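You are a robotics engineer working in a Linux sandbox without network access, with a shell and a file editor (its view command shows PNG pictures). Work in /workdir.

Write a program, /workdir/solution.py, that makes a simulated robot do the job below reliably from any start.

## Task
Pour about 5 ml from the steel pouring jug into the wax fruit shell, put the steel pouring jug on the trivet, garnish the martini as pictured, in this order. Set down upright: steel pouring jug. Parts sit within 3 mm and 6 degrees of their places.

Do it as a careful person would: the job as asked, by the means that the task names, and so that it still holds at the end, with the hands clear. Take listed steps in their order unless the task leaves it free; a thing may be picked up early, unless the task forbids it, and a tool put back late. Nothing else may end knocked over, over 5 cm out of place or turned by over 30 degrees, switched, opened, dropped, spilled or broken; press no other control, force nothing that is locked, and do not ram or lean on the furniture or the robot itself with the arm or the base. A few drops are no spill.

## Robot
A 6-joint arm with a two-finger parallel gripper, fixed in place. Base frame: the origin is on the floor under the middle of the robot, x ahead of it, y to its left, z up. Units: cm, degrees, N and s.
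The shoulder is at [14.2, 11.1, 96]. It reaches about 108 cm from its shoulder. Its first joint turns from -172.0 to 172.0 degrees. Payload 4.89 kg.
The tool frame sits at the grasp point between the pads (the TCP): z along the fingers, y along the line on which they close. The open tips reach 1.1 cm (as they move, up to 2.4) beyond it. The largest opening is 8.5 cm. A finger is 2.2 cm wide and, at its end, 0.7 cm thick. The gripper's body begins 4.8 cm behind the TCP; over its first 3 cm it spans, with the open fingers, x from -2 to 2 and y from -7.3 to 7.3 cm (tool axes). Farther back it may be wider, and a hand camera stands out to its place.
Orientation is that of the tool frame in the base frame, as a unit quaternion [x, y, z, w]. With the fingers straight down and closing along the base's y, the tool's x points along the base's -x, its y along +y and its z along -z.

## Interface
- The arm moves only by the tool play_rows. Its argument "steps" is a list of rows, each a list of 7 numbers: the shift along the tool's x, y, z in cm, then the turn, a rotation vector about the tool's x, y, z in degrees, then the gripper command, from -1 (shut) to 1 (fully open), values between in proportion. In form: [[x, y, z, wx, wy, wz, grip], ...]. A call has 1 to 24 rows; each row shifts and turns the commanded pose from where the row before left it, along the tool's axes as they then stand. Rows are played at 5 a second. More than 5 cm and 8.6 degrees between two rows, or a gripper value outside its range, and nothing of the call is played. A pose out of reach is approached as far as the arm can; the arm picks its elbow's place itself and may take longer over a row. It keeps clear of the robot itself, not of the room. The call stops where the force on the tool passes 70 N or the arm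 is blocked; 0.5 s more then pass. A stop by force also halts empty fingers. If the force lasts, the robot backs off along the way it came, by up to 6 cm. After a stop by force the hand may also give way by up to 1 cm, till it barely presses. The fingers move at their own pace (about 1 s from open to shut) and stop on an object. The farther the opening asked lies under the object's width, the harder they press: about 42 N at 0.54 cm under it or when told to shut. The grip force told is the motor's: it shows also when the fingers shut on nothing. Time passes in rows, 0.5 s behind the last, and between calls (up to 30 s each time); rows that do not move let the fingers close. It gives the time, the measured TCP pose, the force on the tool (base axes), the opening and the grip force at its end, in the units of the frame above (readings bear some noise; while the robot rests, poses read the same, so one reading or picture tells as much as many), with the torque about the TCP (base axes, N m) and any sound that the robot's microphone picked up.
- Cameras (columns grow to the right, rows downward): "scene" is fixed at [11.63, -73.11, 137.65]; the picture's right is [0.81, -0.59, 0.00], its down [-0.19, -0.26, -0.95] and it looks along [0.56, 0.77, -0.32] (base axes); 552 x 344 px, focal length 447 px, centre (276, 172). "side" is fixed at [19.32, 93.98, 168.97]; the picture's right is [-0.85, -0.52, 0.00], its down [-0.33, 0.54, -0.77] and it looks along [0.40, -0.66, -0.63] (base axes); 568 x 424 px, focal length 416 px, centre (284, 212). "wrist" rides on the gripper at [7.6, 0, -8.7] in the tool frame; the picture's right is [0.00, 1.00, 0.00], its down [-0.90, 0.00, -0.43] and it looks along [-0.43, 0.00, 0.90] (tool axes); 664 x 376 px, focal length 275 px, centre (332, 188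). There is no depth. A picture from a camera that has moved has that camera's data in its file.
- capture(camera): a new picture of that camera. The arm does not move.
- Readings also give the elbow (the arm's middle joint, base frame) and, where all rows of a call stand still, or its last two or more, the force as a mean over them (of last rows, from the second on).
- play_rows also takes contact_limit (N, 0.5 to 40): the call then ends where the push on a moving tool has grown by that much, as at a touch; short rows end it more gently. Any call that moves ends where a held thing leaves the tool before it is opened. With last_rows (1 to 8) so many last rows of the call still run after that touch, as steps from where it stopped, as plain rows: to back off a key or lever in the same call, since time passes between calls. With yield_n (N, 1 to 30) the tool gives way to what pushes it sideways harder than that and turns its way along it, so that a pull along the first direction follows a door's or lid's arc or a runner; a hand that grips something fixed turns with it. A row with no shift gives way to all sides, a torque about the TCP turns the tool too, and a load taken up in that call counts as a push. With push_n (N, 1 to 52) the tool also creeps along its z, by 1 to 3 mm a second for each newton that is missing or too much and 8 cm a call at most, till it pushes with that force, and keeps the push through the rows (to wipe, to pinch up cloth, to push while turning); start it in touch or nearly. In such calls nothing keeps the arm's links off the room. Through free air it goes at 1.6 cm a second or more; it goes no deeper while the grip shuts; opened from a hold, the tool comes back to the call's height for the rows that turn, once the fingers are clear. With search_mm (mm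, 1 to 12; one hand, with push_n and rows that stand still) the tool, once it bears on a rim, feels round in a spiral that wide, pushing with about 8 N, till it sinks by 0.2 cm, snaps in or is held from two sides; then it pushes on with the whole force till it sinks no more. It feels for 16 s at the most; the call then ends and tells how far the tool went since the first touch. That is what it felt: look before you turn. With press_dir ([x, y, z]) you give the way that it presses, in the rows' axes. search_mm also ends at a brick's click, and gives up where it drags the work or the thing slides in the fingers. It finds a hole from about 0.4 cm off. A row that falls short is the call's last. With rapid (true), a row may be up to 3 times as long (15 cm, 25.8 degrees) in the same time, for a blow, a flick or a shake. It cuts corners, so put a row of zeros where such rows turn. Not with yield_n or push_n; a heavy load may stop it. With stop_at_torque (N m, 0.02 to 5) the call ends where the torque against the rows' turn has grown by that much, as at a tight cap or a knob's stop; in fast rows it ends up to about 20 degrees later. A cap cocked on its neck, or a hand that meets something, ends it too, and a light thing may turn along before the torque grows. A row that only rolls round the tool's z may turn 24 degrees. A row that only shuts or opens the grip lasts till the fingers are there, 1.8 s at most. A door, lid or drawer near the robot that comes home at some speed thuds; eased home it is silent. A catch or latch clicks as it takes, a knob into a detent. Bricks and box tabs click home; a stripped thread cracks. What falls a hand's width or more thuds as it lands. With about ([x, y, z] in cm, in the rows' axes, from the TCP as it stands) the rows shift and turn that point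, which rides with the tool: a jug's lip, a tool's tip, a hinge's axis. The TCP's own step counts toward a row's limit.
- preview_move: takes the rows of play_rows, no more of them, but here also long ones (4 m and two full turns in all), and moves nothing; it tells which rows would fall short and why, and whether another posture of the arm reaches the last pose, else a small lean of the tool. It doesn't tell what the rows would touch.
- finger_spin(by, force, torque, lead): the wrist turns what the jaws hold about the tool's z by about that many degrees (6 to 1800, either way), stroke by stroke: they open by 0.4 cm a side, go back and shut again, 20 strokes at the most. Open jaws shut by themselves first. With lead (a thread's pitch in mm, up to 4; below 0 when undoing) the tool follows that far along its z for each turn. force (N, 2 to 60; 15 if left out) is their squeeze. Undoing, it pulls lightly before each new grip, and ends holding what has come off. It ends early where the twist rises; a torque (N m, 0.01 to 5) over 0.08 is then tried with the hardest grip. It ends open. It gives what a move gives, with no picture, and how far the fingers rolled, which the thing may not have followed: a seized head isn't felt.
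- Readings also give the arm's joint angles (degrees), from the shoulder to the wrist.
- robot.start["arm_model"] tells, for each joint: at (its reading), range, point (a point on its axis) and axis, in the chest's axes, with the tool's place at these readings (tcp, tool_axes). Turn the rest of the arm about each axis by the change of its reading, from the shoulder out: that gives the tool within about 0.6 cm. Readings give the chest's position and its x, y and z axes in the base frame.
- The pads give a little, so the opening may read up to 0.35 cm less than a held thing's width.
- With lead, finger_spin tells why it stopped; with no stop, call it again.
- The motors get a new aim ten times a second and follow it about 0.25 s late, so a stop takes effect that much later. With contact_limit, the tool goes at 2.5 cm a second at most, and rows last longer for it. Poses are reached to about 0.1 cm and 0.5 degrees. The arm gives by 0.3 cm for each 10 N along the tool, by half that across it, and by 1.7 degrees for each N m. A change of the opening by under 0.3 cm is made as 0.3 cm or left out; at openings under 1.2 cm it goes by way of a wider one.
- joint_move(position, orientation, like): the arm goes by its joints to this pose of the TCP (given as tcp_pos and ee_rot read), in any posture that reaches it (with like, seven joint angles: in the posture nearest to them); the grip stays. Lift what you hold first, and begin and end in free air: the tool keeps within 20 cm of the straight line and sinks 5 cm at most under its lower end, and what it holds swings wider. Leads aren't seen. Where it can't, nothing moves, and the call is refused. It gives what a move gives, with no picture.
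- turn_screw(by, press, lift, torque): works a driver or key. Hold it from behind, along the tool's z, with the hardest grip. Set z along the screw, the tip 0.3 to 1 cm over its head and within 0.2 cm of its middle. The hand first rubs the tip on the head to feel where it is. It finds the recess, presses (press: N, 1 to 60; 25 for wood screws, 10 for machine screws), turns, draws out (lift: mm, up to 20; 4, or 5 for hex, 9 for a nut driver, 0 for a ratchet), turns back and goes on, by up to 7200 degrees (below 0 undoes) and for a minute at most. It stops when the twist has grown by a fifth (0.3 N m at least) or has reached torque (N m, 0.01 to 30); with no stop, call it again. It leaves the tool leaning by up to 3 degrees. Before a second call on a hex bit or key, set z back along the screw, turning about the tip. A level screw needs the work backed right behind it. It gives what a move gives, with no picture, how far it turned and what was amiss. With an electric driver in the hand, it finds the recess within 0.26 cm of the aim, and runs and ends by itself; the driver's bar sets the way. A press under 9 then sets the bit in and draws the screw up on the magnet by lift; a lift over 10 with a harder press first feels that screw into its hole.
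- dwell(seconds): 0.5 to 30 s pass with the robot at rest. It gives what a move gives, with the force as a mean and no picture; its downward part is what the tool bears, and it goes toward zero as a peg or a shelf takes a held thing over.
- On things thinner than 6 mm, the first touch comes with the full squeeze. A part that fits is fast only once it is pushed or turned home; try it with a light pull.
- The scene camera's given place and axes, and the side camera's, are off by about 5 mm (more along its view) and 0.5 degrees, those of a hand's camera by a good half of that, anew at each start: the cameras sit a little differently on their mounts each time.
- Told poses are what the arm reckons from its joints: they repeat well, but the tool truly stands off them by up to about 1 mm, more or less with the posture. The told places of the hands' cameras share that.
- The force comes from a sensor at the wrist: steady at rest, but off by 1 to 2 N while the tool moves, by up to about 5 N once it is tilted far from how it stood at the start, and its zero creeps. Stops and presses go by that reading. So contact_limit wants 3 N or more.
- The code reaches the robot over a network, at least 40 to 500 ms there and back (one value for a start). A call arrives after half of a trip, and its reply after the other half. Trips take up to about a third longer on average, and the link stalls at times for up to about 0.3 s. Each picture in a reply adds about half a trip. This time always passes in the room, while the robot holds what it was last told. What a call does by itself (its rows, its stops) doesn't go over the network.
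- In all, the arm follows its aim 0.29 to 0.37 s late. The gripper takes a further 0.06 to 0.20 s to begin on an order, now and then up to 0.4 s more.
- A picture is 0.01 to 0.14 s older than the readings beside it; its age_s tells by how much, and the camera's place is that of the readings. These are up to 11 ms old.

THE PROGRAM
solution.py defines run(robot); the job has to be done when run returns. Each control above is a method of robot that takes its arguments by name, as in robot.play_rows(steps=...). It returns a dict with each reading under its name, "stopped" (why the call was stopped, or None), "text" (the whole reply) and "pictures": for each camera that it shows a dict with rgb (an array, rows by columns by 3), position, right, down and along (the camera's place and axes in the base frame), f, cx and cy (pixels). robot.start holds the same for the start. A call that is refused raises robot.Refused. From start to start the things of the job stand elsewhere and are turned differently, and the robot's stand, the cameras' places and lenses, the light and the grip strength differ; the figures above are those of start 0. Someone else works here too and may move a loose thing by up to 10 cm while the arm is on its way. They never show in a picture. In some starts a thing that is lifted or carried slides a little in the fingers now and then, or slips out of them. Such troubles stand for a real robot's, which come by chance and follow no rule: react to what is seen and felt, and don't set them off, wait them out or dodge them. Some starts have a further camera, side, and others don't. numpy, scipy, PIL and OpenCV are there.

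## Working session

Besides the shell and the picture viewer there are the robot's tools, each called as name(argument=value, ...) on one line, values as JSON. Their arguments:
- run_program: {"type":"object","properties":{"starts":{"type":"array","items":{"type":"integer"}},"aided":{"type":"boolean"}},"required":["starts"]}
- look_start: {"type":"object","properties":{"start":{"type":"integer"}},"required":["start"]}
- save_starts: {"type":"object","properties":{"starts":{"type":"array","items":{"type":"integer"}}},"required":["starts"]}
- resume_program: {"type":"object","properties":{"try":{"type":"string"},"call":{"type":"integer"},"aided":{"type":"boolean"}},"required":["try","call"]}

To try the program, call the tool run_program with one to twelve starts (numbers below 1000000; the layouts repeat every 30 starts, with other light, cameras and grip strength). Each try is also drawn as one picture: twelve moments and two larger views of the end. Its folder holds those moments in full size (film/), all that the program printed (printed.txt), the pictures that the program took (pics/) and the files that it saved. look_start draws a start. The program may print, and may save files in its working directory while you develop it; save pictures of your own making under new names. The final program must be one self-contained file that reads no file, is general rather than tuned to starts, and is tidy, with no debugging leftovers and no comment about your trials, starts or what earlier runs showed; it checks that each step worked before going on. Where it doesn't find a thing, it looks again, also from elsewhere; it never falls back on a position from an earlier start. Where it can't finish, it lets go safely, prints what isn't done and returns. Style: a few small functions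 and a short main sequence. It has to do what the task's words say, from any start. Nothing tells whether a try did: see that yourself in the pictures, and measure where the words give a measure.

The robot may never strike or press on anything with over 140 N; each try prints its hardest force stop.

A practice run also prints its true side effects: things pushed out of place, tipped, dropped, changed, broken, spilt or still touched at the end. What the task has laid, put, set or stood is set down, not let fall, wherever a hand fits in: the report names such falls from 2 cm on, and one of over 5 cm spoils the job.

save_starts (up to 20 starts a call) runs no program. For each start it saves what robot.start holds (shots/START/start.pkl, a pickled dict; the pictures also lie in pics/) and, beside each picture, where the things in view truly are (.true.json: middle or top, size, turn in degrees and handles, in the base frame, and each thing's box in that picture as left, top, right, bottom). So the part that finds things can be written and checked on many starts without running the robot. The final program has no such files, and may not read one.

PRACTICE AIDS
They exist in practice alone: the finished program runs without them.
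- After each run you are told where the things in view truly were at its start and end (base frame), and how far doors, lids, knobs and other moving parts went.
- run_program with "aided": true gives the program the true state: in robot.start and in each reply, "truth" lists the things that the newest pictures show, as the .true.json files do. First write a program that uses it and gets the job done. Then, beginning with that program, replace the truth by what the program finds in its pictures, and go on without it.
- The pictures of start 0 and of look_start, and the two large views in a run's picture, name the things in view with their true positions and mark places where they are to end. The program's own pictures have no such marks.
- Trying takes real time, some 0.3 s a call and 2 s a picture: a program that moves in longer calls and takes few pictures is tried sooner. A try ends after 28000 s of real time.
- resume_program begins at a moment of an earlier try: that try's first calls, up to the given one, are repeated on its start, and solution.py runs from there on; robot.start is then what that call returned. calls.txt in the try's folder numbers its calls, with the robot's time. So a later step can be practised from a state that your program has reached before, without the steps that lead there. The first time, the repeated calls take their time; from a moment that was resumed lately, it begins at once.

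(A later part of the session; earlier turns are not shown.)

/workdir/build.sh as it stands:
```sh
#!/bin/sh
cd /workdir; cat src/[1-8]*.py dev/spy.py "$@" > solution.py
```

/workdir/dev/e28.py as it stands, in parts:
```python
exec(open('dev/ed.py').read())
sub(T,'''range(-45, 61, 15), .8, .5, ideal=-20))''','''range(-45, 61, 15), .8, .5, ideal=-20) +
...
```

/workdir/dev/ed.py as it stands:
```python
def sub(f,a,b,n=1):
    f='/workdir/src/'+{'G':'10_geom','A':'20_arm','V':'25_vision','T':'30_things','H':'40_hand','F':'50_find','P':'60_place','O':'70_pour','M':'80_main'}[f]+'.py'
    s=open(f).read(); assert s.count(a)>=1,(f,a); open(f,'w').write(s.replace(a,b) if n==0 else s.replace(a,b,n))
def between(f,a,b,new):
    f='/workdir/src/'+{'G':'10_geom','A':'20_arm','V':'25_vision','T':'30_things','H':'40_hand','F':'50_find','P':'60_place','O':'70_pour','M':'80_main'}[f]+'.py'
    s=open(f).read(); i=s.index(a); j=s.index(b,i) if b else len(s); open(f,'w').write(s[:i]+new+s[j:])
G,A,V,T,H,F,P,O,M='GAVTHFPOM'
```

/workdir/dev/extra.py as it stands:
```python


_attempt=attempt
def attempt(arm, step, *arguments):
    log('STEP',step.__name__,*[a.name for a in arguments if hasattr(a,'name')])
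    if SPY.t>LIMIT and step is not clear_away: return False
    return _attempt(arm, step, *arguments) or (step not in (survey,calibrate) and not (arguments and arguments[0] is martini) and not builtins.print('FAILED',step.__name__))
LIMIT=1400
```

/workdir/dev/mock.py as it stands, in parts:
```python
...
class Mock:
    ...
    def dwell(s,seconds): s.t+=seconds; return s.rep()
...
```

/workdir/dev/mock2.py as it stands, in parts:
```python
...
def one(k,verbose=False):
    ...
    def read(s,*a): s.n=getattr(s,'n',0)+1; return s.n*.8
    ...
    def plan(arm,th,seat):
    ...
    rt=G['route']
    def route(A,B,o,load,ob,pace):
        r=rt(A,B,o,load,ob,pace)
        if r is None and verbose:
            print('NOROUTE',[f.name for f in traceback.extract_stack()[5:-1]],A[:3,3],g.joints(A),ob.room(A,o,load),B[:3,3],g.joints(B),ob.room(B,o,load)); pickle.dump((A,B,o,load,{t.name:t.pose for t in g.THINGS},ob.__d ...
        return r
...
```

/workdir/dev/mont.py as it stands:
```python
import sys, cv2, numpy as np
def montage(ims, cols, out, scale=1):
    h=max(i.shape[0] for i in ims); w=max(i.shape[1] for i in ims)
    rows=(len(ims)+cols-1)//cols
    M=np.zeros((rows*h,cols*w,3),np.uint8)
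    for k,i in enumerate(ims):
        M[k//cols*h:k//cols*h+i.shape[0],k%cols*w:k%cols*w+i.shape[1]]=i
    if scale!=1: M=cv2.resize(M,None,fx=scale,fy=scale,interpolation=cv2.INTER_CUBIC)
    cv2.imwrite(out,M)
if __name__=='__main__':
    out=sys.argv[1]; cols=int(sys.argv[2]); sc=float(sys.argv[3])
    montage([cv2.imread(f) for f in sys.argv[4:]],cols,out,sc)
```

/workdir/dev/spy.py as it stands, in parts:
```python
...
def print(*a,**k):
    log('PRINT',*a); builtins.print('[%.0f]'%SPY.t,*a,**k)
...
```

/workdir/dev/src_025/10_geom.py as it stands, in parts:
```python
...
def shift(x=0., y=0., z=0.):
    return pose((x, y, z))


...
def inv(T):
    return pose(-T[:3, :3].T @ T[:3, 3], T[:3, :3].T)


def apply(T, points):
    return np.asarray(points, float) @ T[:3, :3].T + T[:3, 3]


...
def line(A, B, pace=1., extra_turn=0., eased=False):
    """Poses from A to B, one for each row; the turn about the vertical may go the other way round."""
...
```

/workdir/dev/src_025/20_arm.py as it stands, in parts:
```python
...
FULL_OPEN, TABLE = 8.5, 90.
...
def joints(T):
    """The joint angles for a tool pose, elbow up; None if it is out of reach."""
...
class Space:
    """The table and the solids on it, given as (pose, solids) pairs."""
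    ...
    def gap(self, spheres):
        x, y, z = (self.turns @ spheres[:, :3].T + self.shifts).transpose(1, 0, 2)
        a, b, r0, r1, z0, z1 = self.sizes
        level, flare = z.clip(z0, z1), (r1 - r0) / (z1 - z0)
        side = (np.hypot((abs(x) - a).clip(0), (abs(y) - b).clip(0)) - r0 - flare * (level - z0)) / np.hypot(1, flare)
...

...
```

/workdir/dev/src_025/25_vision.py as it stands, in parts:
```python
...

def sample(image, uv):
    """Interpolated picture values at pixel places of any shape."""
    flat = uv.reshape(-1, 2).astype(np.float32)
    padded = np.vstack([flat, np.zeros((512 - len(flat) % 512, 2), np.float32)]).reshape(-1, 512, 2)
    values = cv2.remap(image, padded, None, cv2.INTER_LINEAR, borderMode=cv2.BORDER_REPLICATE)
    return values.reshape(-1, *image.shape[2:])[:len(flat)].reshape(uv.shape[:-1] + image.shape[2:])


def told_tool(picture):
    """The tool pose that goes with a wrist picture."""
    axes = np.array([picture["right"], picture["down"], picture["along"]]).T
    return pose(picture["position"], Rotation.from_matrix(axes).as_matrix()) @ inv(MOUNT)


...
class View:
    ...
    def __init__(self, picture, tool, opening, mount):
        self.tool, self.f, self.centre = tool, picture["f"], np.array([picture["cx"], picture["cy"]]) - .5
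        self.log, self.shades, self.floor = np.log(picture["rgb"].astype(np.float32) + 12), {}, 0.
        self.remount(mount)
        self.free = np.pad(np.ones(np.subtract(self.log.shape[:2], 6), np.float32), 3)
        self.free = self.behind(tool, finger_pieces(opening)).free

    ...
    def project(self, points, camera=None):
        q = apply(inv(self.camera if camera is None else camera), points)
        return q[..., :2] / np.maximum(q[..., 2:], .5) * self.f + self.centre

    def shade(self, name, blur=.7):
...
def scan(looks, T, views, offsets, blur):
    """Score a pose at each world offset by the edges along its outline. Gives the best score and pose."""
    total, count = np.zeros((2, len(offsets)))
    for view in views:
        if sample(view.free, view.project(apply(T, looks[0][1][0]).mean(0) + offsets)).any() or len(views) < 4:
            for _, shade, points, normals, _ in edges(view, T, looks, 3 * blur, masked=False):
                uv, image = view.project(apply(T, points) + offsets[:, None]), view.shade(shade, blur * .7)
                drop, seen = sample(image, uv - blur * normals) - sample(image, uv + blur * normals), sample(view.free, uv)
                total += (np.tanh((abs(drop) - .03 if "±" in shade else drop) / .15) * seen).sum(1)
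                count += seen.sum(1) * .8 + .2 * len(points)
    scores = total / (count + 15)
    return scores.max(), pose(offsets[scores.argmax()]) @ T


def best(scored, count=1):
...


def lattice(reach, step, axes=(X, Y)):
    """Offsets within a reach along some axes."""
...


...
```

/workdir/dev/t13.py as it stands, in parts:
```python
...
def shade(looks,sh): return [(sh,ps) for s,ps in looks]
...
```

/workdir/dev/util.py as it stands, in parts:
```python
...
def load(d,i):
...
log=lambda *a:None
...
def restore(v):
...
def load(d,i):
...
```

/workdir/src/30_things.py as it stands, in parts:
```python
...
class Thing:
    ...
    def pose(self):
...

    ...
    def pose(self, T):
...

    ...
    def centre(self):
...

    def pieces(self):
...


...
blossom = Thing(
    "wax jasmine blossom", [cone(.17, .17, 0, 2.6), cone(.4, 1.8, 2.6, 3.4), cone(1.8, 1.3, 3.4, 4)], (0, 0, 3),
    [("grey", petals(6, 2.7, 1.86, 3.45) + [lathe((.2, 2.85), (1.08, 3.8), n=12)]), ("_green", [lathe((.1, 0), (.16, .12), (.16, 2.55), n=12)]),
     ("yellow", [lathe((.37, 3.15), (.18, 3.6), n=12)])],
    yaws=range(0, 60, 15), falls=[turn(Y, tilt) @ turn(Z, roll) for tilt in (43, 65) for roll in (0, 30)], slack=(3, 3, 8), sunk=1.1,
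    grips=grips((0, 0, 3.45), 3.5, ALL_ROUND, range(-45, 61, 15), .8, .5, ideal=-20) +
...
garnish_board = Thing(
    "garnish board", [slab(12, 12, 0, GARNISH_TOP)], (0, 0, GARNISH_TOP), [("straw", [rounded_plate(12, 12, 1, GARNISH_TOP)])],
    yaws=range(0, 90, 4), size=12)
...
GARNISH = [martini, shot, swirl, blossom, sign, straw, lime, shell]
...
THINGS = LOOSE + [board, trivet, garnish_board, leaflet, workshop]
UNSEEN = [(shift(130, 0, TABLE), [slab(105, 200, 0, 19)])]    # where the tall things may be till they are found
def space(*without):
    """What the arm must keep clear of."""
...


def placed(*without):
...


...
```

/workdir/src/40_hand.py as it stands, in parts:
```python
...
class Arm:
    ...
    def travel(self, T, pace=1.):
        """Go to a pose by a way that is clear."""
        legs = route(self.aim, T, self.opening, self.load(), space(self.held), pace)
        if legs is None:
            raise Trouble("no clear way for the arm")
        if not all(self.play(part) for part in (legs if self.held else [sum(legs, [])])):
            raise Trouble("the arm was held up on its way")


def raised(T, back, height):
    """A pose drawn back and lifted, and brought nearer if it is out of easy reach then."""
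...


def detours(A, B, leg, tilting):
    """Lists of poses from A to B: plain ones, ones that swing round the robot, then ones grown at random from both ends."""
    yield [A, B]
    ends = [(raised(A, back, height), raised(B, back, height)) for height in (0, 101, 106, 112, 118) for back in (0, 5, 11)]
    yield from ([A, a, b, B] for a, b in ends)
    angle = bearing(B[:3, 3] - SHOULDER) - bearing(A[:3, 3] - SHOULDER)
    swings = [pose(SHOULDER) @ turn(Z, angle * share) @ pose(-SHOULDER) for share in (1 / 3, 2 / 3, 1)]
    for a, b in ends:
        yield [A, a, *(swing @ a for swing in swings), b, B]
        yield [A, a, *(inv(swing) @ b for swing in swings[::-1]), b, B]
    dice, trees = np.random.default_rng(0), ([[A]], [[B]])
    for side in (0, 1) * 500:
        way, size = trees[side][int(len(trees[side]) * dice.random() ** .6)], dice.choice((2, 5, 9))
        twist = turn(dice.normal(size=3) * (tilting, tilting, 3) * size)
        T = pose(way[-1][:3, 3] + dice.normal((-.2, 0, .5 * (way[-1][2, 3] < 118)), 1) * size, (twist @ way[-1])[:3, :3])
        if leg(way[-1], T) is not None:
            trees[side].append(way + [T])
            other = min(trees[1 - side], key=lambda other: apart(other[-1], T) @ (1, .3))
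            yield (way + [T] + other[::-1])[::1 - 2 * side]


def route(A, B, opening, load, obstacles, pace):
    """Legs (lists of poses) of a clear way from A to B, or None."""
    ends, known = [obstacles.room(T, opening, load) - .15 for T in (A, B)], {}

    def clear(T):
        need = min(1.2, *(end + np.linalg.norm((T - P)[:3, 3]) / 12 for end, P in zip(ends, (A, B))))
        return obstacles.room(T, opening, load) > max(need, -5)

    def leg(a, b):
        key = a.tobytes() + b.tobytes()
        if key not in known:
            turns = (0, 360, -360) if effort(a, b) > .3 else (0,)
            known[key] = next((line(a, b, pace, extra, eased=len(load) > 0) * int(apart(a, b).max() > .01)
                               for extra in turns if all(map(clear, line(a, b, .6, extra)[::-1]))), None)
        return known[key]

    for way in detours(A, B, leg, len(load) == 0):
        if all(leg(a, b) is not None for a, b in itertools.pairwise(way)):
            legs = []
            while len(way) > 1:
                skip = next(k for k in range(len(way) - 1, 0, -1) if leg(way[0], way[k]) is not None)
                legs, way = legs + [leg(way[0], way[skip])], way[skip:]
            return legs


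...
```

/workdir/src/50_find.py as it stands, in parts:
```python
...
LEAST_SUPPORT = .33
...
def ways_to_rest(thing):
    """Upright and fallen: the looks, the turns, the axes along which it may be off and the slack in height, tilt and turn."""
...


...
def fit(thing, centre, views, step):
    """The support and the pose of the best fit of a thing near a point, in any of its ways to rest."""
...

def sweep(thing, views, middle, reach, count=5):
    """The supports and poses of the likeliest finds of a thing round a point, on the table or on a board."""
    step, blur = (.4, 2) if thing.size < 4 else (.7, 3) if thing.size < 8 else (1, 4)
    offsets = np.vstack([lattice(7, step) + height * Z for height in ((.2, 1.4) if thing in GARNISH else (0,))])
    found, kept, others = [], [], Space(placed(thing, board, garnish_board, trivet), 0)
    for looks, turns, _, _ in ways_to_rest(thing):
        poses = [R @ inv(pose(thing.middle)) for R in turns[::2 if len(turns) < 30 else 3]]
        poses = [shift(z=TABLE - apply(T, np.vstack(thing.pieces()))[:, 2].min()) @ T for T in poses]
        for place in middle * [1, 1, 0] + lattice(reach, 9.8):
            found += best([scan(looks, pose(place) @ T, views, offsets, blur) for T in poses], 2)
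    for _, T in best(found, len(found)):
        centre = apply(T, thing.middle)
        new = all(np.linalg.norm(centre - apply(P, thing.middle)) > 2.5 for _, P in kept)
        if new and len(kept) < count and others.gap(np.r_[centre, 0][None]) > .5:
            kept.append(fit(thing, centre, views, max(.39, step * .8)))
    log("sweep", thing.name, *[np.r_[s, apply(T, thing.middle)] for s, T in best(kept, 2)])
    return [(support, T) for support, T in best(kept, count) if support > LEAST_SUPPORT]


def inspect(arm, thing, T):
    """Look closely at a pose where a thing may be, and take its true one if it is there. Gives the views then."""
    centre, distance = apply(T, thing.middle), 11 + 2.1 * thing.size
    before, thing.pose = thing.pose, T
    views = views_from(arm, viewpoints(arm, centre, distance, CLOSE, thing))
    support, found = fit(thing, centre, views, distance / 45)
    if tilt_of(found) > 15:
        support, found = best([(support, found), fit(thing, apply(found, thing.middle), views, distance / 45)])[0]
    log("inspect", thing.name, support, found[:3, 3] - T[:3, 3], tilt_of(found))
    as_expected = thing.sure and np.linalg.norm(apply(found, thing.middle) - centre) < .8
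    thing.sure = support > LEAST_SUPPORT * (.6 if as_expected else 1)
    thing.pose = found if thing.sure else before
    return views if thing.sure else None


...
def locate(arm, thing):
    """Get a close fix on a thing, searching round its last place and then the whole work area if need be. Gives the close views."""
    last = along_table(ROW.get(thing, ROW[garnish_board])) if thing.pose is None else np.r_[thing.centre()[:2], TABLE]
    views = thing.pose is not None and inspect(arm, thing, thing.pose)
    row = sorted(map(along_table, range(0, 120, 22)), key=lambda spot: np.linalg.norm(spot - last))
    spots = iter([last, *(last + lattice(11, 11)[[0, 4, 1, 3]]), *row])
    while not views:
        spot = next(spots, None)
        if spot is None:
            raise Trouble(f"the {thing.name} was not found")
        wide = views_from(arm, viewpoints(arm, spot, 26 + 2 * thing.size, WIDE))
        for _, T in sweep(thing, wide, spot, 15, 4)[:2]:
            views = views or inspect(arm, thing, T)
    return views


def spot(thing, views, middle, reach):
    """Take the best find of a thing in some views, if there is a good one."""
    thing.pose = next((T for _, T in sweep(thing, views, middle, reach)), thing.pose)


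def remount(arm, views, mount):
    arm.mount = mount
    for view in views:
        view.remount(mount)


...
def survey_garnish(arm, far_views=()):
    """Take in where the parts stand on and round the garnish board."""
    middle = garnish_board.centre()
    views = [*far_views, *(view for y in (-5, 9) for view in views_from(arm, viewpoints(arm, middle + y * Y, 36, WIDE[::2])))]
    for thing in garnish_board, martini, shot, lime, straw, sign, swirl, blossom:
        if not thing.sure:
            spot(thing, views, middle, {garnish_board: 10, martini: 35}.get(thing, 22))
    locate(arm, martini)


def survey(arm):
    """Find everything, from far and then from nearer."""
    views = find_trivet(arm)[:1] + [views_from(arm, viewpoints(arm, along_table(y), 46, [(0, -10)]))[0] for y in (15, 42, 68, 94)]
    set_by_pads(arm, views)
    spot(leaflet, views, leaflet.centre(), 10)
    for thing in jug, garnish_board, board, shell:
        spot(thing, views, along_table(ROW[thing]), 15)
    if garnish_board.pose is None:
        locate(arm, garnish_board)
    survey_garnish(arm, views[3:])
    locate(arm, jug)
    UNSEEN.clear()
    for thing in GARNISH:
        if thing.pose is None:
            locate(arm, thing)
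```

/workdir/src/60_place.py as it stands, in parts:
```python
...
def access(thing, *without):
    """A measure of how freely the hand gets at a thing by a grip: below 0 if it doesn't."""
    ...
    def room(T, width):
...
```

```bash
cd /workdir; cat > dev/t16.py <<'E'
from util import *
A,B,o,load_,poses,ob=pickle.load(open('/tmp/nr24.pkl','rb'))
for t in THINGS: t.pose=poses[t.name]
UNSEEN.clear()
obs=space(swirl)
import itertools
for k,way in enumerate(itertools.islice(detours(A,B,None,False),46)):
    if k>15: print(k,[float(round(min(obs.room(T,o,load_) for T in line(p,q,.6)),1)) for p,q in itertools.pairwise(way)])
for h in (101,106,112): 
    T=raised(A,5,h); print(joints(T),obs.room(T,o,load_)); T=raised(B,5,h); print(joints(T),obs.room(T,o,load_))
E
OMP_NUM_THREADS=1 python dev/t16.py; grep -n "blossom" runs/019_start14/log.txt | head -5
```

```text
16 [1.7, -2.3, -5.3, -5.3, -9.0, 2.4]
17 [1.7, -9.0, 0.6, 0.6, 0.7, 2.4]
18 [3.9, -1.9, -5.3, -4.4, -9.0, 2.4]
19 [3.9, -9.0, 3.5, 3.7, 3.9, 2.4]
20 [3.6, -2.4, -5.3, -4.4, -9.0, -9.0]
21 [3.6, -9.0, -9.0, -9.0, -9.0, -9.0]
22 [2.9, -3.0, -5.3, -3.9, -9.0, 2.4]
23 [2.9, -9.0, 5.1, 6.6, 6.5, 2.4]
24 [3.9, -1.9, -5.3, -4.0, -9.0, 2.4]
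25 [3.9, -9.0, 5.1, 6.6, 6.7, 2.4]
26 [3.6, -2.4, -5.3, -4.4, -9.0, -9.0]
27 [3.6, -9.0, -9.0, -9.0, -9.0, -9.0]
28 [3.0, -1.3, -4.4, -3.3, -9.0, 2.4]
29 [3.0, -9.0, 8.0, 11.6, 11.5, 2.4]
30 [3.3, -1.3, -4.4, -4.2, -9.0, 2.4]
31 [3.3, -9.0, 7.7, 10.5, 11.6, 2.4]
32 [3.4, -1.3, -4.4, -4.4, -9.0, -9.0]
33 [3.4, -9.0, -9.0, -9.0, -9.0, -9.0]
34 [-9.0, -9.0, -9.0, -9.0, -9.0, 2.4]
35 [-9.0, -9.0, 11.6, 16.1, 17.4, 2.4]
36 [-9.0, -9.0, -9.0, -9.0, -9.0, 2.4]
37 [-9.0, -9.0, 11.1, 14.5, 17.5, 2.4]
38 [3.0, 1.7, -1.2, -0.9, -9.0, -9.0]
39 [3.0, -9.0, -9.0, -9.0, -9.0, -9.0]
40 [-9.0, -9.0, -9.0, -9.0, -9.0, 2.4]
41 [-9.0, -9.0, 15.3, 19.6, 23.4, 2.4]
42 [-9.0, -9.0, -9.0, -9.0, -9.0, 2.4]
43 [-9.0, -9.0, 14.6, 18.4, 22.7, 2.4]
44 [-9.0, -9.0, -9.0, -9.0, -9.0, -9.0]
45 [-9.0, -9.0, -9.0, -9.0, -9.0, -9.0]
[ 61.477  57.463  28.142  48.998 129.92  -40.822] 8.187878186254547
[-23.723   4.526 116.564 108.226 140.838 -73.589] 8.441249105102372
[ 61.252  53.233  28.846  45.624 130.054 -41.059] 10.938665585629758
[-23.723   1.16  111.919 100.215 140.838 -73.589] 13.441249105102372
[ 60.765  45.261  34.631  43.769 130.342 -41.573] -9.0
[-23.723  -1.541 105.355  90.95  140.838 -73.589] 19.441249105102372
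14:  35 v10 c20 sweep wax jasmine blossom [ 0.28 72.62 65.31 93.  ] [ 0.27 61.45 65.02 92.05]
17:  88 v19 c38 sweep wax jasmine blossom [ 0.33 72.48 64.72 93.  ] [ 0.23 61.16 63.77 93.  ]
18: 117 v22 c44 sweep wax jasmine blossom [ 0.36 61.55 63.49 92.31] [ 0.26 62.41 63.84 91.82]
19: 140 v25 c50 inspect wax jasmine blossom 0.68 [ 0.13 -0.21 -0.18] 63.29
134: 555 v131 c312 STEP assemble wax jasmine blossom
```

```bash
cd /workdir; cat > dev/e29.py <<'E'
exec(open('dev/ed.py').read())
between(H,'def detours','    for side in (0, 1) * 500','''def detours(A, B, leg, tilting):
    """Lists of poses from A to B: plain ones first, then ones found by growing random ways out from both ends."""
    yield [A, B]
    for height, back in itertools.product((0, 101, 106, 112, 118), (0, 5, 11)):
        yield [A, raised(A, back, height), raised(B, back, height), B]
    dice, trees = np.random.default_rng(), ([[A]], [[B]])
''')
sub(H,'self.load(), space(self.held), pace)','self.load(), space(self.held), pace, self.held not in (jug, shell, martini))')
sub(H,'def route(A, B, opening, load, obstacles, pace):','def route(A, B, opening, load, obstacles, pace, tilting):')
sub(H,'detours(A, B, leg, len(load) == 0)','detours(A, B, leg, tilting)')
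s=open('dev/mock2.py').read().replace('def route(A,B,o,load,ob,pace):','def route(A,B,o,load,ob,pace,*a):').replace('rt(A,B,o,load,ob,pace)','rt(A,B,o,load,ob,pace,*a)'); open('dev/mock2.py','w').write(s)
E
python dev/e29.py;  OMP_NUM_THREADS=1 timeout 570 python dev/mock2.py 24 24| cut -c1-200; sed -n 134,146p runs/019_start14/log.txt | cut -c1-150; cat > dev/t17.py <<'E'
from util import *
import util
util.log=lambda *a: print(*a)
fs=sorted(glob.glob('runs/019_start14/v*.pkl'))
v=load('019_start14',134); restore(v); UNSEEN.clear()
print(blossom.pose.round(2),garnish_board.pose[:3,3],v.truth[blossom.name])
arm=type('A',(),{'aim':v.tool})
a=access(blossom); ok={}
for c,G,w in blossom.grips:
    r=a(blossom.pose@G,w); le=round(np.degrees(np.arcsin(G[2,0])))
    if r>0: ok[le]=min(ok.get(le,(9,)),(round(6*abs((blossom.pose@G)[2,1])+c,1),round(r,1)))
print(ok); plan(arm,blossom,blossom.seat)
E
OMP_NUM_THREADS=1 python dev/t17.py
```

```text
start 24 t 532 pics 173 cpu 11 !Done.
start 24 t 531 pics 173 cpu 11 !Done.
 555 v131 c312 STEP assemble wax jasmine blossom
 564 v134 c318 inspect wax jasmine blossom 0.49 [-0.   -0.11  0.13] 64.54
 564 v134 c318 plan wax jasmine blossom 1.73 [  1.24   0.33  -4.19   7.85 -59.64  13.6 ] [  3.5 120. ]
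 573 v136 c323 refit wax jasmine blossom 0.58 [ 0.14 -0.06  0.06 -1.73 -3.16  0.06] 2
 577 v136 c325 gripped wax jasmine blossom [-0.06 -0.    0.    0.16 -0.24  0.18] 3.53 18.30 [0.  0.2 0.1]
 579 v136 c326 lifted 3.53 18.50 [-0.2  1.1 -0.9]
 591 v140 c335 refit serving board 0.65 [-0.03  0.08  0.    0.   -0.    0.  ] 3
 598 v140 c337 lowered wax jasmine blossom [0. 0.] left 0.13 [0.07 0.01] [-0.6  1.2  1.2] [-0.29  0.23 -0.15]
 606 v144 c346 inspect wax jasmine blossom 0.57 [-0.01  0.14 -0.13] 3.30
 606 v144 c346 refit serving board 0.63 [-0.05 -0.05  0.   -0.   -0.    0.  ] 3
 606 v144 c346 seated wax jasmine blossom [ 0.06  0.29 -0.01] 3.30 2.09
 606 v144 c346 STEP assemble name sign
 616 v147 c352 inspect name sign 0.92 [-0.05 -0.08 -0.  ] 0.34
[[-0.42 -0.82 -0.38 63.  ]
 [ 0.28 -0.52  0.81 61.45]
 [-0.86  0.23  0.45 90.16]
 [ 0.    0.    0.    1.  ]] [61.312 49.261 90.   ] {'name': 'wax jasmine blossom', 'centre': [62.3, 62.9, 91.0], 'size': [3.6, 3.6, 4.0], 'yaw': 18.0, 'tilt': 65, 'foot_top_z': [88.1, 93.8]}
{60: (np.float64(2.0), np.float64(3.5)), 45: (np.float64(3.0), np.float64(3.7)), -45: (np.float64(2.0), np.float64(3.7)), -60: (np.float64(3.8), np.float64(3.5))}
plan wax jasmine blossom 2.518505480330525 [  0.908   0.524  -4.498  11.775 -43.946  28.428] (3.5, 120)
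```

```bash
cd /workdir; rm -rf dev/src_026; cp -r src dev/src_026; ./build.sh dev/extra.py; python -c "import ast;ast.parse(open('solution.py').read())"
```

```text
(no output)
```

run_program(starts=[44,64,66,71,72,76,77,79,81,83,84,86], aided=true)

```text
start 44: the simulator could not run this start; take another

start 64: the simulator could not run this start; take another

start 66: the simulator could not run this start; take another

start 71: the simulator could not run this start; take another

start 72: the simulator could not run this start; take another

start 76: the simulator could not run this start; take another

start 77: the simulator could not run this start; take another

start 79: the simulator could not run this start; take another

start 81: the simulator could not run this start; take another

start 83: the simulator could not run this start; take another

start 84: the simulator could not run this start; take another

start 86: the simulator could not run this start; take another
```

```bash
cd /workdir; ls -d runs/02[5-9]_* 2>/dev/null | tail -15; df -h /workdir /tmp | cat; du -sh runs; python -c "import ast;ast.parse(open('solution.py').read());print('parses')"; wc -l solution.py; ps aux --sort=-%cpu | head -4 | cut -c1-150
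```

```text
runs/025_start43
runs/025_start44
runs/025_start45
runs/026_start44
runs/026_start64
runs/026_start66
runs/026_start71
runs/026_start72
runs/026_start76
runs/026_start77
runs/026_start79
runs/026_start81
runs/026_start83
runs/026_start84
runs/026_start86
Filesystem      Size  Used Avail Use% Mounted on
/dev/vda        252G   18G   64G  23% /
/dev/vda        252G   18G   64G  23% /
17G	runs
parses
1426 solution.py
USER       PID %CPU %MEM    VSZ   RSS TTY      STAT START   TIME COMMAND
root         1  0.6  0.3  67668 14652 ?        S<Ll Dec27   5:45 /process_api --firecracker-init --addr 0.0.0.0:2024 --max-ws-buffer-size 32768 --bloc
root     13719  0.2  0.0      0     0 ?        I    00:47   0:01 [kdamond.0]
```

```bash
cd /workdir; for s in 44 64 86; do echo "== $s"; ls runs/026_start$s | head -8; ls runs/026_start$s | wc -l; tail -n 3 runs/026_start$s/log.txt runs/026_start$s/printed.txt 2>/dev/null | cut -c1-200; done; du -sh runs/0[0-2]* 2>/dev/null | awk '{print substr($2,6,3),$1}' | sort | uniq | awk '{a[$1]=a[$1]" "$2} END{for(k in a) print k,a[k]}' | sort | cut -c1-110
```

```text
== 44
log.txt
pics
printed.txt
solution.py
v001.pkl
v002.pkl
v003.pkl
v004.pkl
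14
==> runs/026_start44/log.txt <==
  42 v10 c20 sweep martini candle [  0.54  71.69  60.   105.4 ] [  0.3   72.3   61.99 104.  ]
  42 v10 c20 sweep shot glass candle [ 0.61 64.56 41.08 95.9 ] [ 0.6  64.56 41.08 95.9 ]
  42 v10 c20 sweep wax lime slice [ 0.83 54.17 57.93 92.4 ] [ 0.16 61.46 62.52 91.7 ]

==> runs/026_start44/printed.txt <==
== 64
log.txt
pics
printed.txt
solution.py
v001.pkl
v002.pkl
v003.pkl
v004.pkl
14
==> runs/026_start64/log.txt <==
  42 v10 c20 sweep shot glass candle [ 0.7  41.03 30.   92.26] [ 0.59 41.31 32.33 92.61]
  42 v10 c20 sweep wax lime slice [ 0.84 39.48 58.06 92.4 ] [ 0.19 56.33 40.9  92.4 ]
  42 v10 c20 sweep striped wax straw [ 0.55 54.39 39.96 94.2 ] [ 0.19 62.45 43.23 93.98]

==> runs/026_start64/printed.txt <==
== 86
log.txt
pics
printed.txt
solution.py
v001.pkl
v002.pkl
v003.pkl
v004.pkl
14
==> runs/026_start86/log.txt <==
  45 v10 c20 sweep martini candle [  0.57  60.48  63.58 105.4 ] [  0.32  74.03  30.18 104.  ]
  45 v10 c20 sweep shot glass candle [ 0.69 65.09 35.45 92.14] [ 0.56 65.02 35.41 93.03]
  45 v10 c20 sweep wax lime slice [ 0.82 48.94 63.08 92.4 ] [ 0.21 42.54 63.4  92.4 ]

==> runs/026_start86/printed.txt <==
003  1.1M
004  7.5M
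005  12M
006  20M 22M 8.5M
007  44M 47M
008  5.8M
009  68M 69M
010  6.3M
011  47M 50M 52M 6.6M
012  31M 32M 33M 34M
013  5.0M 5.4M 5.5M
014  57M 63M 68M 69M 92M
015  42M 45M 48M 49M
016  25M 26M
017  281M 303M 321M 370M
018  1.0M
019  100M 109M 112M 149M 155M 174M 179M 182M 183M 198M 203M 223M
020  109M 39M 68M 83M 91M 96M
021  183M 184M 199M 211M 214M 218M 220M 225M 244M 248M 258M
022  161M 169M 173M 175M 179M 183M 189M 196M 214M 99M
023  178M 200M 208M 210M 212M 213M 216M 220M 221M 224M 235M 255M
024  171M 176M 179M 181M 185M 186M
025  188M 192M 218M 220M 227M 232M 239M 265M 283M 293M 303M 349M
026  12M 13M
```

run_program(starts=[44,64,66,71,72,76,77,79,81,83,84,86], aided=true)

```text
start 44: the simulator could not run this start; take another

start 64: the simulator could not run this start; take another

start 66: the simulator could not run this start; take another

start 71: the simulator could not run this start; take another

start 72: the simulator could not run this start; take another

start 76: the simulator could not run this start; take another

start 77: the simulator could not run this start; take another

start 79: the simulator could not run this start; take another

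start 81: the simulator could not run this start; take another

start 83: the simulator could not run this start; take another

start 84: the simulator could not run this start; take another

start 86: the simulator could not run this start; take another
```

```bash
cd /workdir; ls -d runs/027_* | head -3; for d in runs/027_start*; do echo "$d $(ls $d | wc -l) $(tail -n 1 $d/log.txt | cut -c1-110)"; done; free -m; dmesg 2>/dev/null | tail -8 | cut -c1-200; ls -la --time-style=full-iso runs/027_start44 | tail -5; ls -la --time-style=full-iso runs/026_start44 | grep -E "log|v001|v010"
```

```text
runs/027_start44
runs/027_start64
runs/027_start66
runs/027_start44 14   42 v10 c20 sweep striped wax straw [ 0.29 69.88 40.56 94.2 ] [ 0.29 69.88 40.56 94.2 ]
runs/027_start64 14   44 v10 c20 sweep wax cream swirl [ 0.86 47.76 38.13 92.4 ] [ 0.34 40.86 61.56 92.21]
runs/027_start66 14   42 v10 c20 sweep striped wax straw [ 0.58 69.38 40.94 94.2 ] [ 0.23 54.68 24.3  95.8 ]
runs/027_start71 14   53 v10 c20 sweep wax cream swirl [ 0.69 54.32 42.11 91.83] [ 0.33 71.72 64.87 91.2 ]
runs/027_start72 14   39 v10 c20 sweep striped wax straw [ 0.33 64.64 55.42 94.2 ] [ 0.33 64.64 55.42 94.2 ]
runs/027_start76 14   44 v10 c20 sweep name sign [ 0.73 49.67 42.69 92.9 ] [ 0.44 74.42 69.68 92.5 ]
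runs/027_start77 14   49 v10 c20 sweep wax lime slice [ 0.81 44.22 66.83 92.4 ] [ 0.09 37.47 47.99 91.7 ]
runs/027_start79 14   43 v10 c20 sweep striped wax straw [ 0.66 62.21 45.5  94.2 ] [ 0.19 71.49 48.02 94.  ]
runs/027_start81 14   50 v10 c20 sweep wax lime slice [ 0.79 58.98 58.05 92.4 ] [ 0.18 75.64 39.34 92.4 ]
runs/027_start83 14   44 v10 c20 sweep striped wax straw [ 0.41 59.91 51.32 94.2 ] [ 0.14 71.39 74.78 91.11]
runs/027_start84 14   51 v10 c20 sweep wax lime slice [ 0.82 44.07 52.82 92.4 ] [ 0.19 37.22 40.61 91.7 ]
runs/027_start86 14   43 v10 c20 sweep name sign [ 0.75 47.45 47.46 92.9 ] [ 0.36 69.45 50.74 91.53]
               total        used        free      shared  buff/cache   available
Mem:            3984         529        2730          13         976        3455
Swap:              0           0           0
-rw-r--r--   1 agent agent 753775 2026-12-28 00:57:44.264763106 +0000 v006.pkl
-rw-r--r--   1 agent agent 754632 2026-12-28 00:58:38.006638047 +0000 v007.pkl
-rw-r--r--   1 agent agent 754973 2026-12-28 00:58:42.139530021 +0000 v008.pkl
-rw-r--r--   1 agent agent 755013 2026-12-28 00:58:47.335529788 +0000 v009.pkl
-rw-r--r--   1 agent agent 755149 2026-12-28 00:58:50.699556958 +0000 v010.pkl
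-rw-r--r--   1 agent agent    893 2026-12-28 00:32:55.883599462 +0000 log.txt
-rw-r--r--   1 agent agent 752942 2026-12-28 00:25:06.882904597 +0000 v001.pkl
-rw-r--r--   1 agent agent 755136 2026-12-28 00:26:57.339804829 +0000 v010.pkl
```

```bash
cd /workdir; python - <<'E'
import os,glob,time
for run in ('023','025'):
    gaps=[]
    for d in sorted(glob.glob(f'runs/{run}_start*')):
        t=[os.path.getmtime(f) for f in sorted(glob.glob(d+'/v*.pkl'))]
        g=[b-a for a,b in zip(t,t[1:])]
        gaps.append((round(g[5]),round(g[9]),round(max(g))))
    print(run,gaps)
for run in ('026','027'):
    out=[]
    for d in sorted(glob.glob(f'runs/{run}_start*')):
        m=lambda f:os.path.getmtime(d+'/'+f)
        out.append((round(m('v007.pkl')-m('v006.pkl')),round(m('log.txt')-m('v010.pkl')),round(m('printed.txt')-m('v010.pkl')),time.strftime('%M:%S',time.gmtime(m('log.txt')))))
    print(run,out)
E
ls -la --time-style=full-iso runs/027_start44 runs/027_start44/pics | cut -c24-100 | head -24; cat runs/027_start44/log.txt | cut -c1-120
```

```text
023 [(91, 1074, 1074), (47, 1087, 1087), (44, 1129, 1129), (92, 1056, 1056), (85, 1095, 1095), (51, 1082, 1082), (66, 1070, 1070), (97, 1038, 1038), (120, 985, 985), (91, 1054, 1054), (94, 1094, 1094), (89, 1097, 1097)]
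025 [(127, 1102, 1102), (49, 1162, 1162), (125, 1092, 1092), (63, 1155, 1155), (48, 1219, 1219), (50, 1202, 1202), (87, 1159, 1159), (54, 1174, 1174), (48, 1184, 1184), (72, 1170, 1170), (124, 1103, 1103), (124, 1079, 1079)]
026 [(67, 359, -121, '32:55'), (65, 595, -120, '36:51'), (56, 616, -109, '36:08'), (80, 1251, -146, '48:14'), (38, 650, -88, '37:11'), (129, 381, -180, '35:14'), (133, 382, -188, '35:25'), (64, 619, -117, '36:18'), (63, 645, -124, '36:52'), (133, 368, -189, '35:12'), (69, 629, -124, '36:35'), (133, 363, -185, '34:56')]
027 [(54, 696, -99, '10:26'), (129, 1361, -177, '23:46'), (67, 682, -107, '09:35'), (94, 1451, -146, '23:50'), (59, 674, -100, '09:20'), (130, 1347, -176, '23:30'), (104, 388, -153, '06:16'), (77, 656, -122, '10:12'), (118, 361, -171, '06:57'), (67, 690, -111, '09:47'), (141, 346, -190, '07:00'), (64, 1445, -107, '22:20')]


ent   4096 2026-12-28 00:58:50.695529637 +0000 .
ent   4096 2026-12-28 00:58:07.923531558 +0000 ..
ent   4096 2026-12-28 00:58:50.639529640 +0000 .link
ent    982 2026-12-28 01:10:26.271498400 +0000 log.txt
ent   4096 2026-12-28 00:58:50.616677074 +0000 pics
ent      0 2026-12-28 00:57:12.139534063 +0000 printed.txt
ent  72304 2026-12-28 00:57:11.550168106 +0000 solution.py
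ent 752938 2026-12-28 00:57:20.067463647 +0000 v001.pkl
ent 752935 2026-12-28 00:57:23.547533551 +0000 v002.pkl
ent 753369 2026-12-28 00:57:29.391533288 +0000 v003.pkl
ent 753416 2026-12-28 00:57:34.975533038 +0000 v004.pkl
ent 753775 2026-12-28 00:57:40.255532800 +0000 v005.pkl
ent 753775 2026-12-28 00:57:44.264763106 +0000 v006.pkl
ent 754632 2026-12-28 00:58:38.006638047 +0000 v007.pkl
ent 754973 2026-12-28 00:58:42.139530021 +0000 v008.pkl
ent 755013 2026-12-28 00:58:47.335529788 +0000 v009.pkl
ent 755149 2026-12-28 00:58:50.699556958 +0000 v010.pkl



t   4096 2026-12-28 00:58:50.616677074 +0000 .
t   4096 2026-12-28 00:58:50.695529637 +0000 ..
   0 v0 c0 STEP survey
   5 v2 c4 sweep trivet [  0.92  81.12 -34.52  91.8 ] [  0.19 101.13 -56.45  91.8 ]
  14 v6 c12 sweep leaflet [ 0.6  77.74 29.43 92.  ] [ 0.6  77.78 29.95 92.  ]
  14 v6 c12 sweep steel pouring jug [  0.61  62.96 -15.35 105.5 ] [  0.61  62.96 -15.35 105.5 ]
  14 v6 c12 sweep garnish board [ 0.85 61.26 48.89 91.4 ] [ 0.85 61.26 48.89 91.4 ]
  14 v6 c12 sweep serving board [ 0.61 60.26 19.22 91.8 ] [ 0.61 60.26 19.23 91.8 ]
  14 v6 c12 sweep wax fruit shell [ 0.7  61.87 -2.55 92.  ] [  0.31  71.01 -15.45  92.  ]
  42 v10 c20 sweep garnish board [ 0.77 61.21 48.96 91.4 ] [ 0.77 61.21 48.96 91.4 ]
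  42 v10 c20 sweep martini candle [  0.54  71.67  59.95 105.4 ] [  0.31  72.27  61.89 104.  ]
  42 v10 c20 sweep shot glass candle [ 0.63 64.57 41.08 95.9 ] [ 0.61 64.56 41.08 95.9 ]
  42 v10 c20 sweep wax lime slice [ 0.84 54.17 57.94 92.4 ] [ 0.15 61.47 62.51 91.7 ]
  42 v10 c20 sweep striped wax straw [ 0.29 69.88 40.56 94.2 ] [ 0.29 69.88 40.56 94.2 ]
```

```bash
cd /workdir; cat > dev/t18.py <<'E'
from util import *
import util,cProfile,pstats
d='025_start32'
V=[load(d,i) for i in range(5,11)]; restore(V[-1]); mid=garnish_board.centre()
def go():
    for th in martini,shot,lime,straw,sign,swirl,blossom:
        t0=time.time(); c0=time.process_time(); spot(th,V,mid,35 if th is martini else 22); print(th.name,round(time.time()-t0,1),round(time.process_time()-c0,1),flush=True)
cProfile.run('go()','/tmp/p'); pstats.Stats('/tmp/p').sort_stats('cumtime').print_stats(14)
E
python dev/t18.py 2>&1 | cut -c1-130 | grep -v "^$" | head -36
```

```text
martini candle 22.4 22.4
shot glass candle 8.2 8.3
wax lime slice 6.8 6.8
striped wax straw 29.9 32.5
name sign 17.2 17.2
wax cream swirl 19.6 19.6
wax jasmine blossom 63.4 63.3
Mon Dec 28 01:28:07 2026    /tmp/p
         52176433 function calls in 167.281 seconds
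   Ordered by: cumulative time
   List reduced from 215 to 14 due to restriction <14>
   ncalls  tottime  percall  cumtime  percall filename:lineno(function)
        1    0.000    0.000  167.281  167.281 {built-in method builtins.exec}
        1    0.000    0.000  167.281  167.281 <string>:1(<module>)
        1    0.000    0.000  167.281  167.281 /workdir/dev/t18.py:5(go)
        7    0.000    0.000  167.280   23.897 <string>:113(spot)
        7    0.070    0.010  167.280   23.897 <string>:59(sweep)
     5004   21.811    0.004  146.697    0.029 <string>:155(scan)
   105499    0.954    0.000   63.766    0.001 <string>:95(edges)
    78671   14.818    0.000   59.723    0.001 <string>:72(outline)
   489562   21.736    0.000   48.412    0.000 <string>:57(project)
       35    0.021    0.001   42.424    1.212 <string>:31(fit)
   313346    2.348    0.000   30.285    0.000 <string>:12(sample)
  1071735   24.506    0.000   24.758    0.000 <string>:49(apply)
   313346   19.993    0.000   19.993    0.000 {remap}
      220    0.447    0.002   17.142    0.078 <string>:127(refine)
```

```bash
cd /workdir; cat > dev/e30.py <<'E'
exec(open('dev/ed.py').read())
between(V,'def sample','def told_tool','''def sample(image, uv):
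    """Interpolated picture values at pixel places of any shape."""
    places = np.asarray(uv, np.float32).reshape(-1, uv.shape[-2] if uv.ndim > 1 else 1, 2)
    values = cv2.remap(image, places, None, cv2.INTER_LINEAR, borderMode=cv2.BORDER_REPLICATE) if uv.size else np.zeros(0)
    return values.reshape(uv.shape[:-1])


''')
sub(V,'''        q = apply(inv(self.camera if camera is None else camera), points)
        return q[..., :2] / np.maximum(q[..., 2:], .5) * self.f + self.centre
''','''        return self.pixels(apply(inv(self.camera if camera is None else camera), points))

    def pixels(self, q):
        """The picture places of points in the camera's frame."""
        scale = self.f / np.maximum(q[..., 2], .5)
        return np.stack([q[..., 0] * scale + self.cx, q[..., 1] * scale + self.cy], -1)
''')
sub(V,'''self.tool, self.f, self.centre = tool, picture["f"], np.array([picture["cx"], picture["cy"]]) - .5''','''self.tool, self.f, self.cx, self.cy = tool, float(picture["f"]), float(picture["cx"]) - .5, float(picture["cy"]) - .5''')
between(V,'''                uv, image = view.project(apply(T, points) + offsets''','''                total +=''','''                uv = view.pixels(np.float32(apply(inv(view.camera) @ T, points)) + np.float32(offsets @ view.camera[:3, :3])[:, None])
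                image, out = view.shade(shade, blur * .7), np.float32(blur * normals)
                drop, seen = sample(image, uv - out) - sample(image, uv + out), sample(view.free, uv)
''')
between(F,'def sweep','def inspect','''def hits(thing, views, places):
    """Rough poses of a thing round some places, on the table or on a board, the likeliest first."""
    step, blur = (.4, 2) if thing.size < 4 else (.7, 3) if thing.size < 8 else (1, 4)
    offsets, found = np.vstack([lattice(7, step) + height * Z for height in ((.2, 1.4) if thing in GARNISH else (0,))]), []
    for looks, turns, _, _ in ways_to_rest(thing):
        poses = [R @ inv(pose(thing.middle)) for R in turns[::2 if len(turns) < 30 else 3]]
        poses = [shift(z=TABLE - apply(T, np.vstack(thing.pieces()))[:, 2].min()) @ T for T in poses]
        for place in places:
            found += best([scan(looks, pose(place) @ T, views, offsets, blur) for T in poses], 2)
    return [T for _, T in best(found, len(found))]


def sweep(thing, views, middle, reach):
    """The supports and poses of the likeliest finds of a thing round a point; the outer places only if the inner ones show none."""
    places, clear_find = middle * [1, 1, 0] + sorted(lattice(reach, 9.8), key=np.linalg.norm), .45 if thing in GARNISH else .7
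    others, found = Space(placed(thing, board, garnish_board, trivet), 0), []
    for part in places[:9], places[9:]:
        tried = []
        for T in hits(thing, views, part) if all(support < clear_find for support, _ in found) else ():
            centre = apply(T, thing.middle)
            new = all(np.linalg.norm(centre - other) > 2.5 for other in tried)
            if new and len(tried) < 4 and others.gap(np.r_[centre, 0][None]) > .5 and all(support < clear_find + .1 for support, _ in found):
                tried.append(centre)
                found.append(fit(thing, centre, views, .39 if thing.size < 4 else .56 if thing.size < 8 else .8))
    log("sweep", thing.name, *[np.r_[s, apply(T, thing.middle)] for s, T in best(found, 2)])
    return [(support, T) for support, T in best(found, 2) if support > LEAST_SUPPORT]


''')
sub(F,'for _, T in sweep(thing, wide, spot, 15, 4)[:2]:','for _, T in sweep(thing, wide, spot, 15):')
between(F,'def spot(','def remount','''def spot(arm, thing, views, middle, reach):
    """Take a thing's pose from some views: where it was, if they show it there, or else the best find round a point."""
    arm.robot.dwell(seconds=.5)    # keeps the link to the robot alive through long searches
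    stayed = thing in GARNISH and thing.pose is not None and fit(thing, thing.centre(), views, .39)
    finds = [stayed] if stayed and stayed[0] > .45 else sweep(thing, views, middle, reach)
    thing.pose = finds[0][1] if finds else thing.pose


''')
sub(F,'spot(thing, views, middle, {','spot(arm, thing, views, middle, {')
sub(F,'spot(leaflet,','spot(arm, leaflet,')
sub(F,'spot(thing, views, along_table','spot(arm, thing, views, along_table')
E
python dev/e30.py; grep -n "\.centre\b[^(]" src/*.py | head; grep -n "sample(" src/*.py | cut -c1-170; cat > dev/t18.py <<'E'
from util import *
import util,re,multiprocessing as mp
def one(d):
    out=[]; util.log=lambda *a: out.append(a)
    I=[i for i in range(3,14) if load(d,i).tag=='survey']; I=I[-6:]
    V=[load(d,i) for i in I]; restore(V[-1]); mid=garnish_board.centre()
    for v in V: v.remount(V[-1].mount)
    arm=type('A',(),{'robot':type('R',(),{'dwell':staticmethod(lambda **k:None)})})
    old={m[1]:float(m[2]) for m in re.finditer(r'v%d c\d+ sweep (.*?) \[\s*(\S+)'%I[-1],open(f'runs/{d}/log.txt').read())}
    s=d+' '; c0=time.process_time()
    for th in martini,shot,lime,straw,sign,swirl,blossom:
        th.pose=None; spot(arm,th,V,mid,35 if th is martini else 22); t=V[-1].truth.get(th.name)
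        sup=out[-1][2][0] if len(out[-1])>2 else 0
        err=np.linalg.norm(apply(th.pose,(0,0,t['size'][2]/2))[:2]-t['centre'][:2]) if th.pose is not None and t else -1
        if not 0<=err<1.2 or sup<old.get(th.name,0)-.1: s+=' %s %.2f/%.2f e%.1f;'%(th.name.split()[-1 if 'candle' not in th.name else 0],sup,old.get(th.name,0),err)
    return s+' cpu %.0f'%(time.process_time()-c0)
with mp.Pool(2) as p:
    for r in p.imap(one,[d[5:] for d in sorted(glob.glob('runs/%s_start*'%sys.argv[1]))]): print(r,flush=True)
E
OMP_NUM_THREADS=1 timeout 570 python dev/t18.py 025
```

```text
src/25_vision.py:12:def sample(image, uv):
src/25_vision.py:104:        shown = sample(view.free, found[2]) > (.9 if masked else -1)
src/25_vision.py:113:    profile = ndimage.uniform_filter1d(sample(view.shade(shade), places), 3, axis=0, mode="nearest")
src/25_vision.py:114:    drop = (profile[:, :-4] - profile[:, 4:]) * (sample(view.free, places[:, 2:-2]) > .9)
src/25_vision.py:162:        if sample(view.free, view.project(apply(T, looks[0][1][0]).mean(0) + offsets)).any() or len(views) < 4:
src/25_vision.py:166:                drop, seen = sample(image, uv - out) - sample(image, uv + out), sample(view.free, uv)
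src/70_pour.py:34:    shown = (np.linalg.norm(mouth[..., :2], axis=-1) < 1.25) & (sample(view.free, uv) > .9)
src/70_pour.py:35:    return np.where(shown, sample(view.shade("yellow", 1.2), uv), np.nan)multiprocessing.pool.RemoteTraceback: 
"""
Traceback (most recent call last):
  File "/workdir/dev/t18.py", line 12, in one
    th.pose=None; spot(arm,th,V,mid,35 if th is martini else 22); t=V[-1].truth.get(th.name)
                  ~~~~^^^^^^^^^^^^^^^^^^^^^^^^^^^^^^^^^^^^^^^^^^
  File "<string>", line 126, in spot
  File "<string>", line 77, in sweep
  File "<string>", line 67, in hits
  File "<string>", line 163, in scan
  File "<string>", line 104, in edges
  File "<string>", line 14, in sample
ValueError: cannot reshape array of size 0 into shape (0,2)
"""

The above exception was the direct cause of the following exception:

Traceback (most recent call last):
  File "/workdir/dev/t18.py", line 18, in <module>
    for r in p.imap(one,[d[5:] for d in sorted(glob.glob('runs/%s_start*'%sys.argv[1]))]): print(r,flush=True)
             ~~~~~~^^^^^^^^^^^^^^^^^^^^^^^^^^^^^^^^^^^^^^^^^^^^^^^^^^^^^^^^^^^^^^^^^^^^^^
ValueError: cannot reshape array of size 0 into shape (0,2)
```

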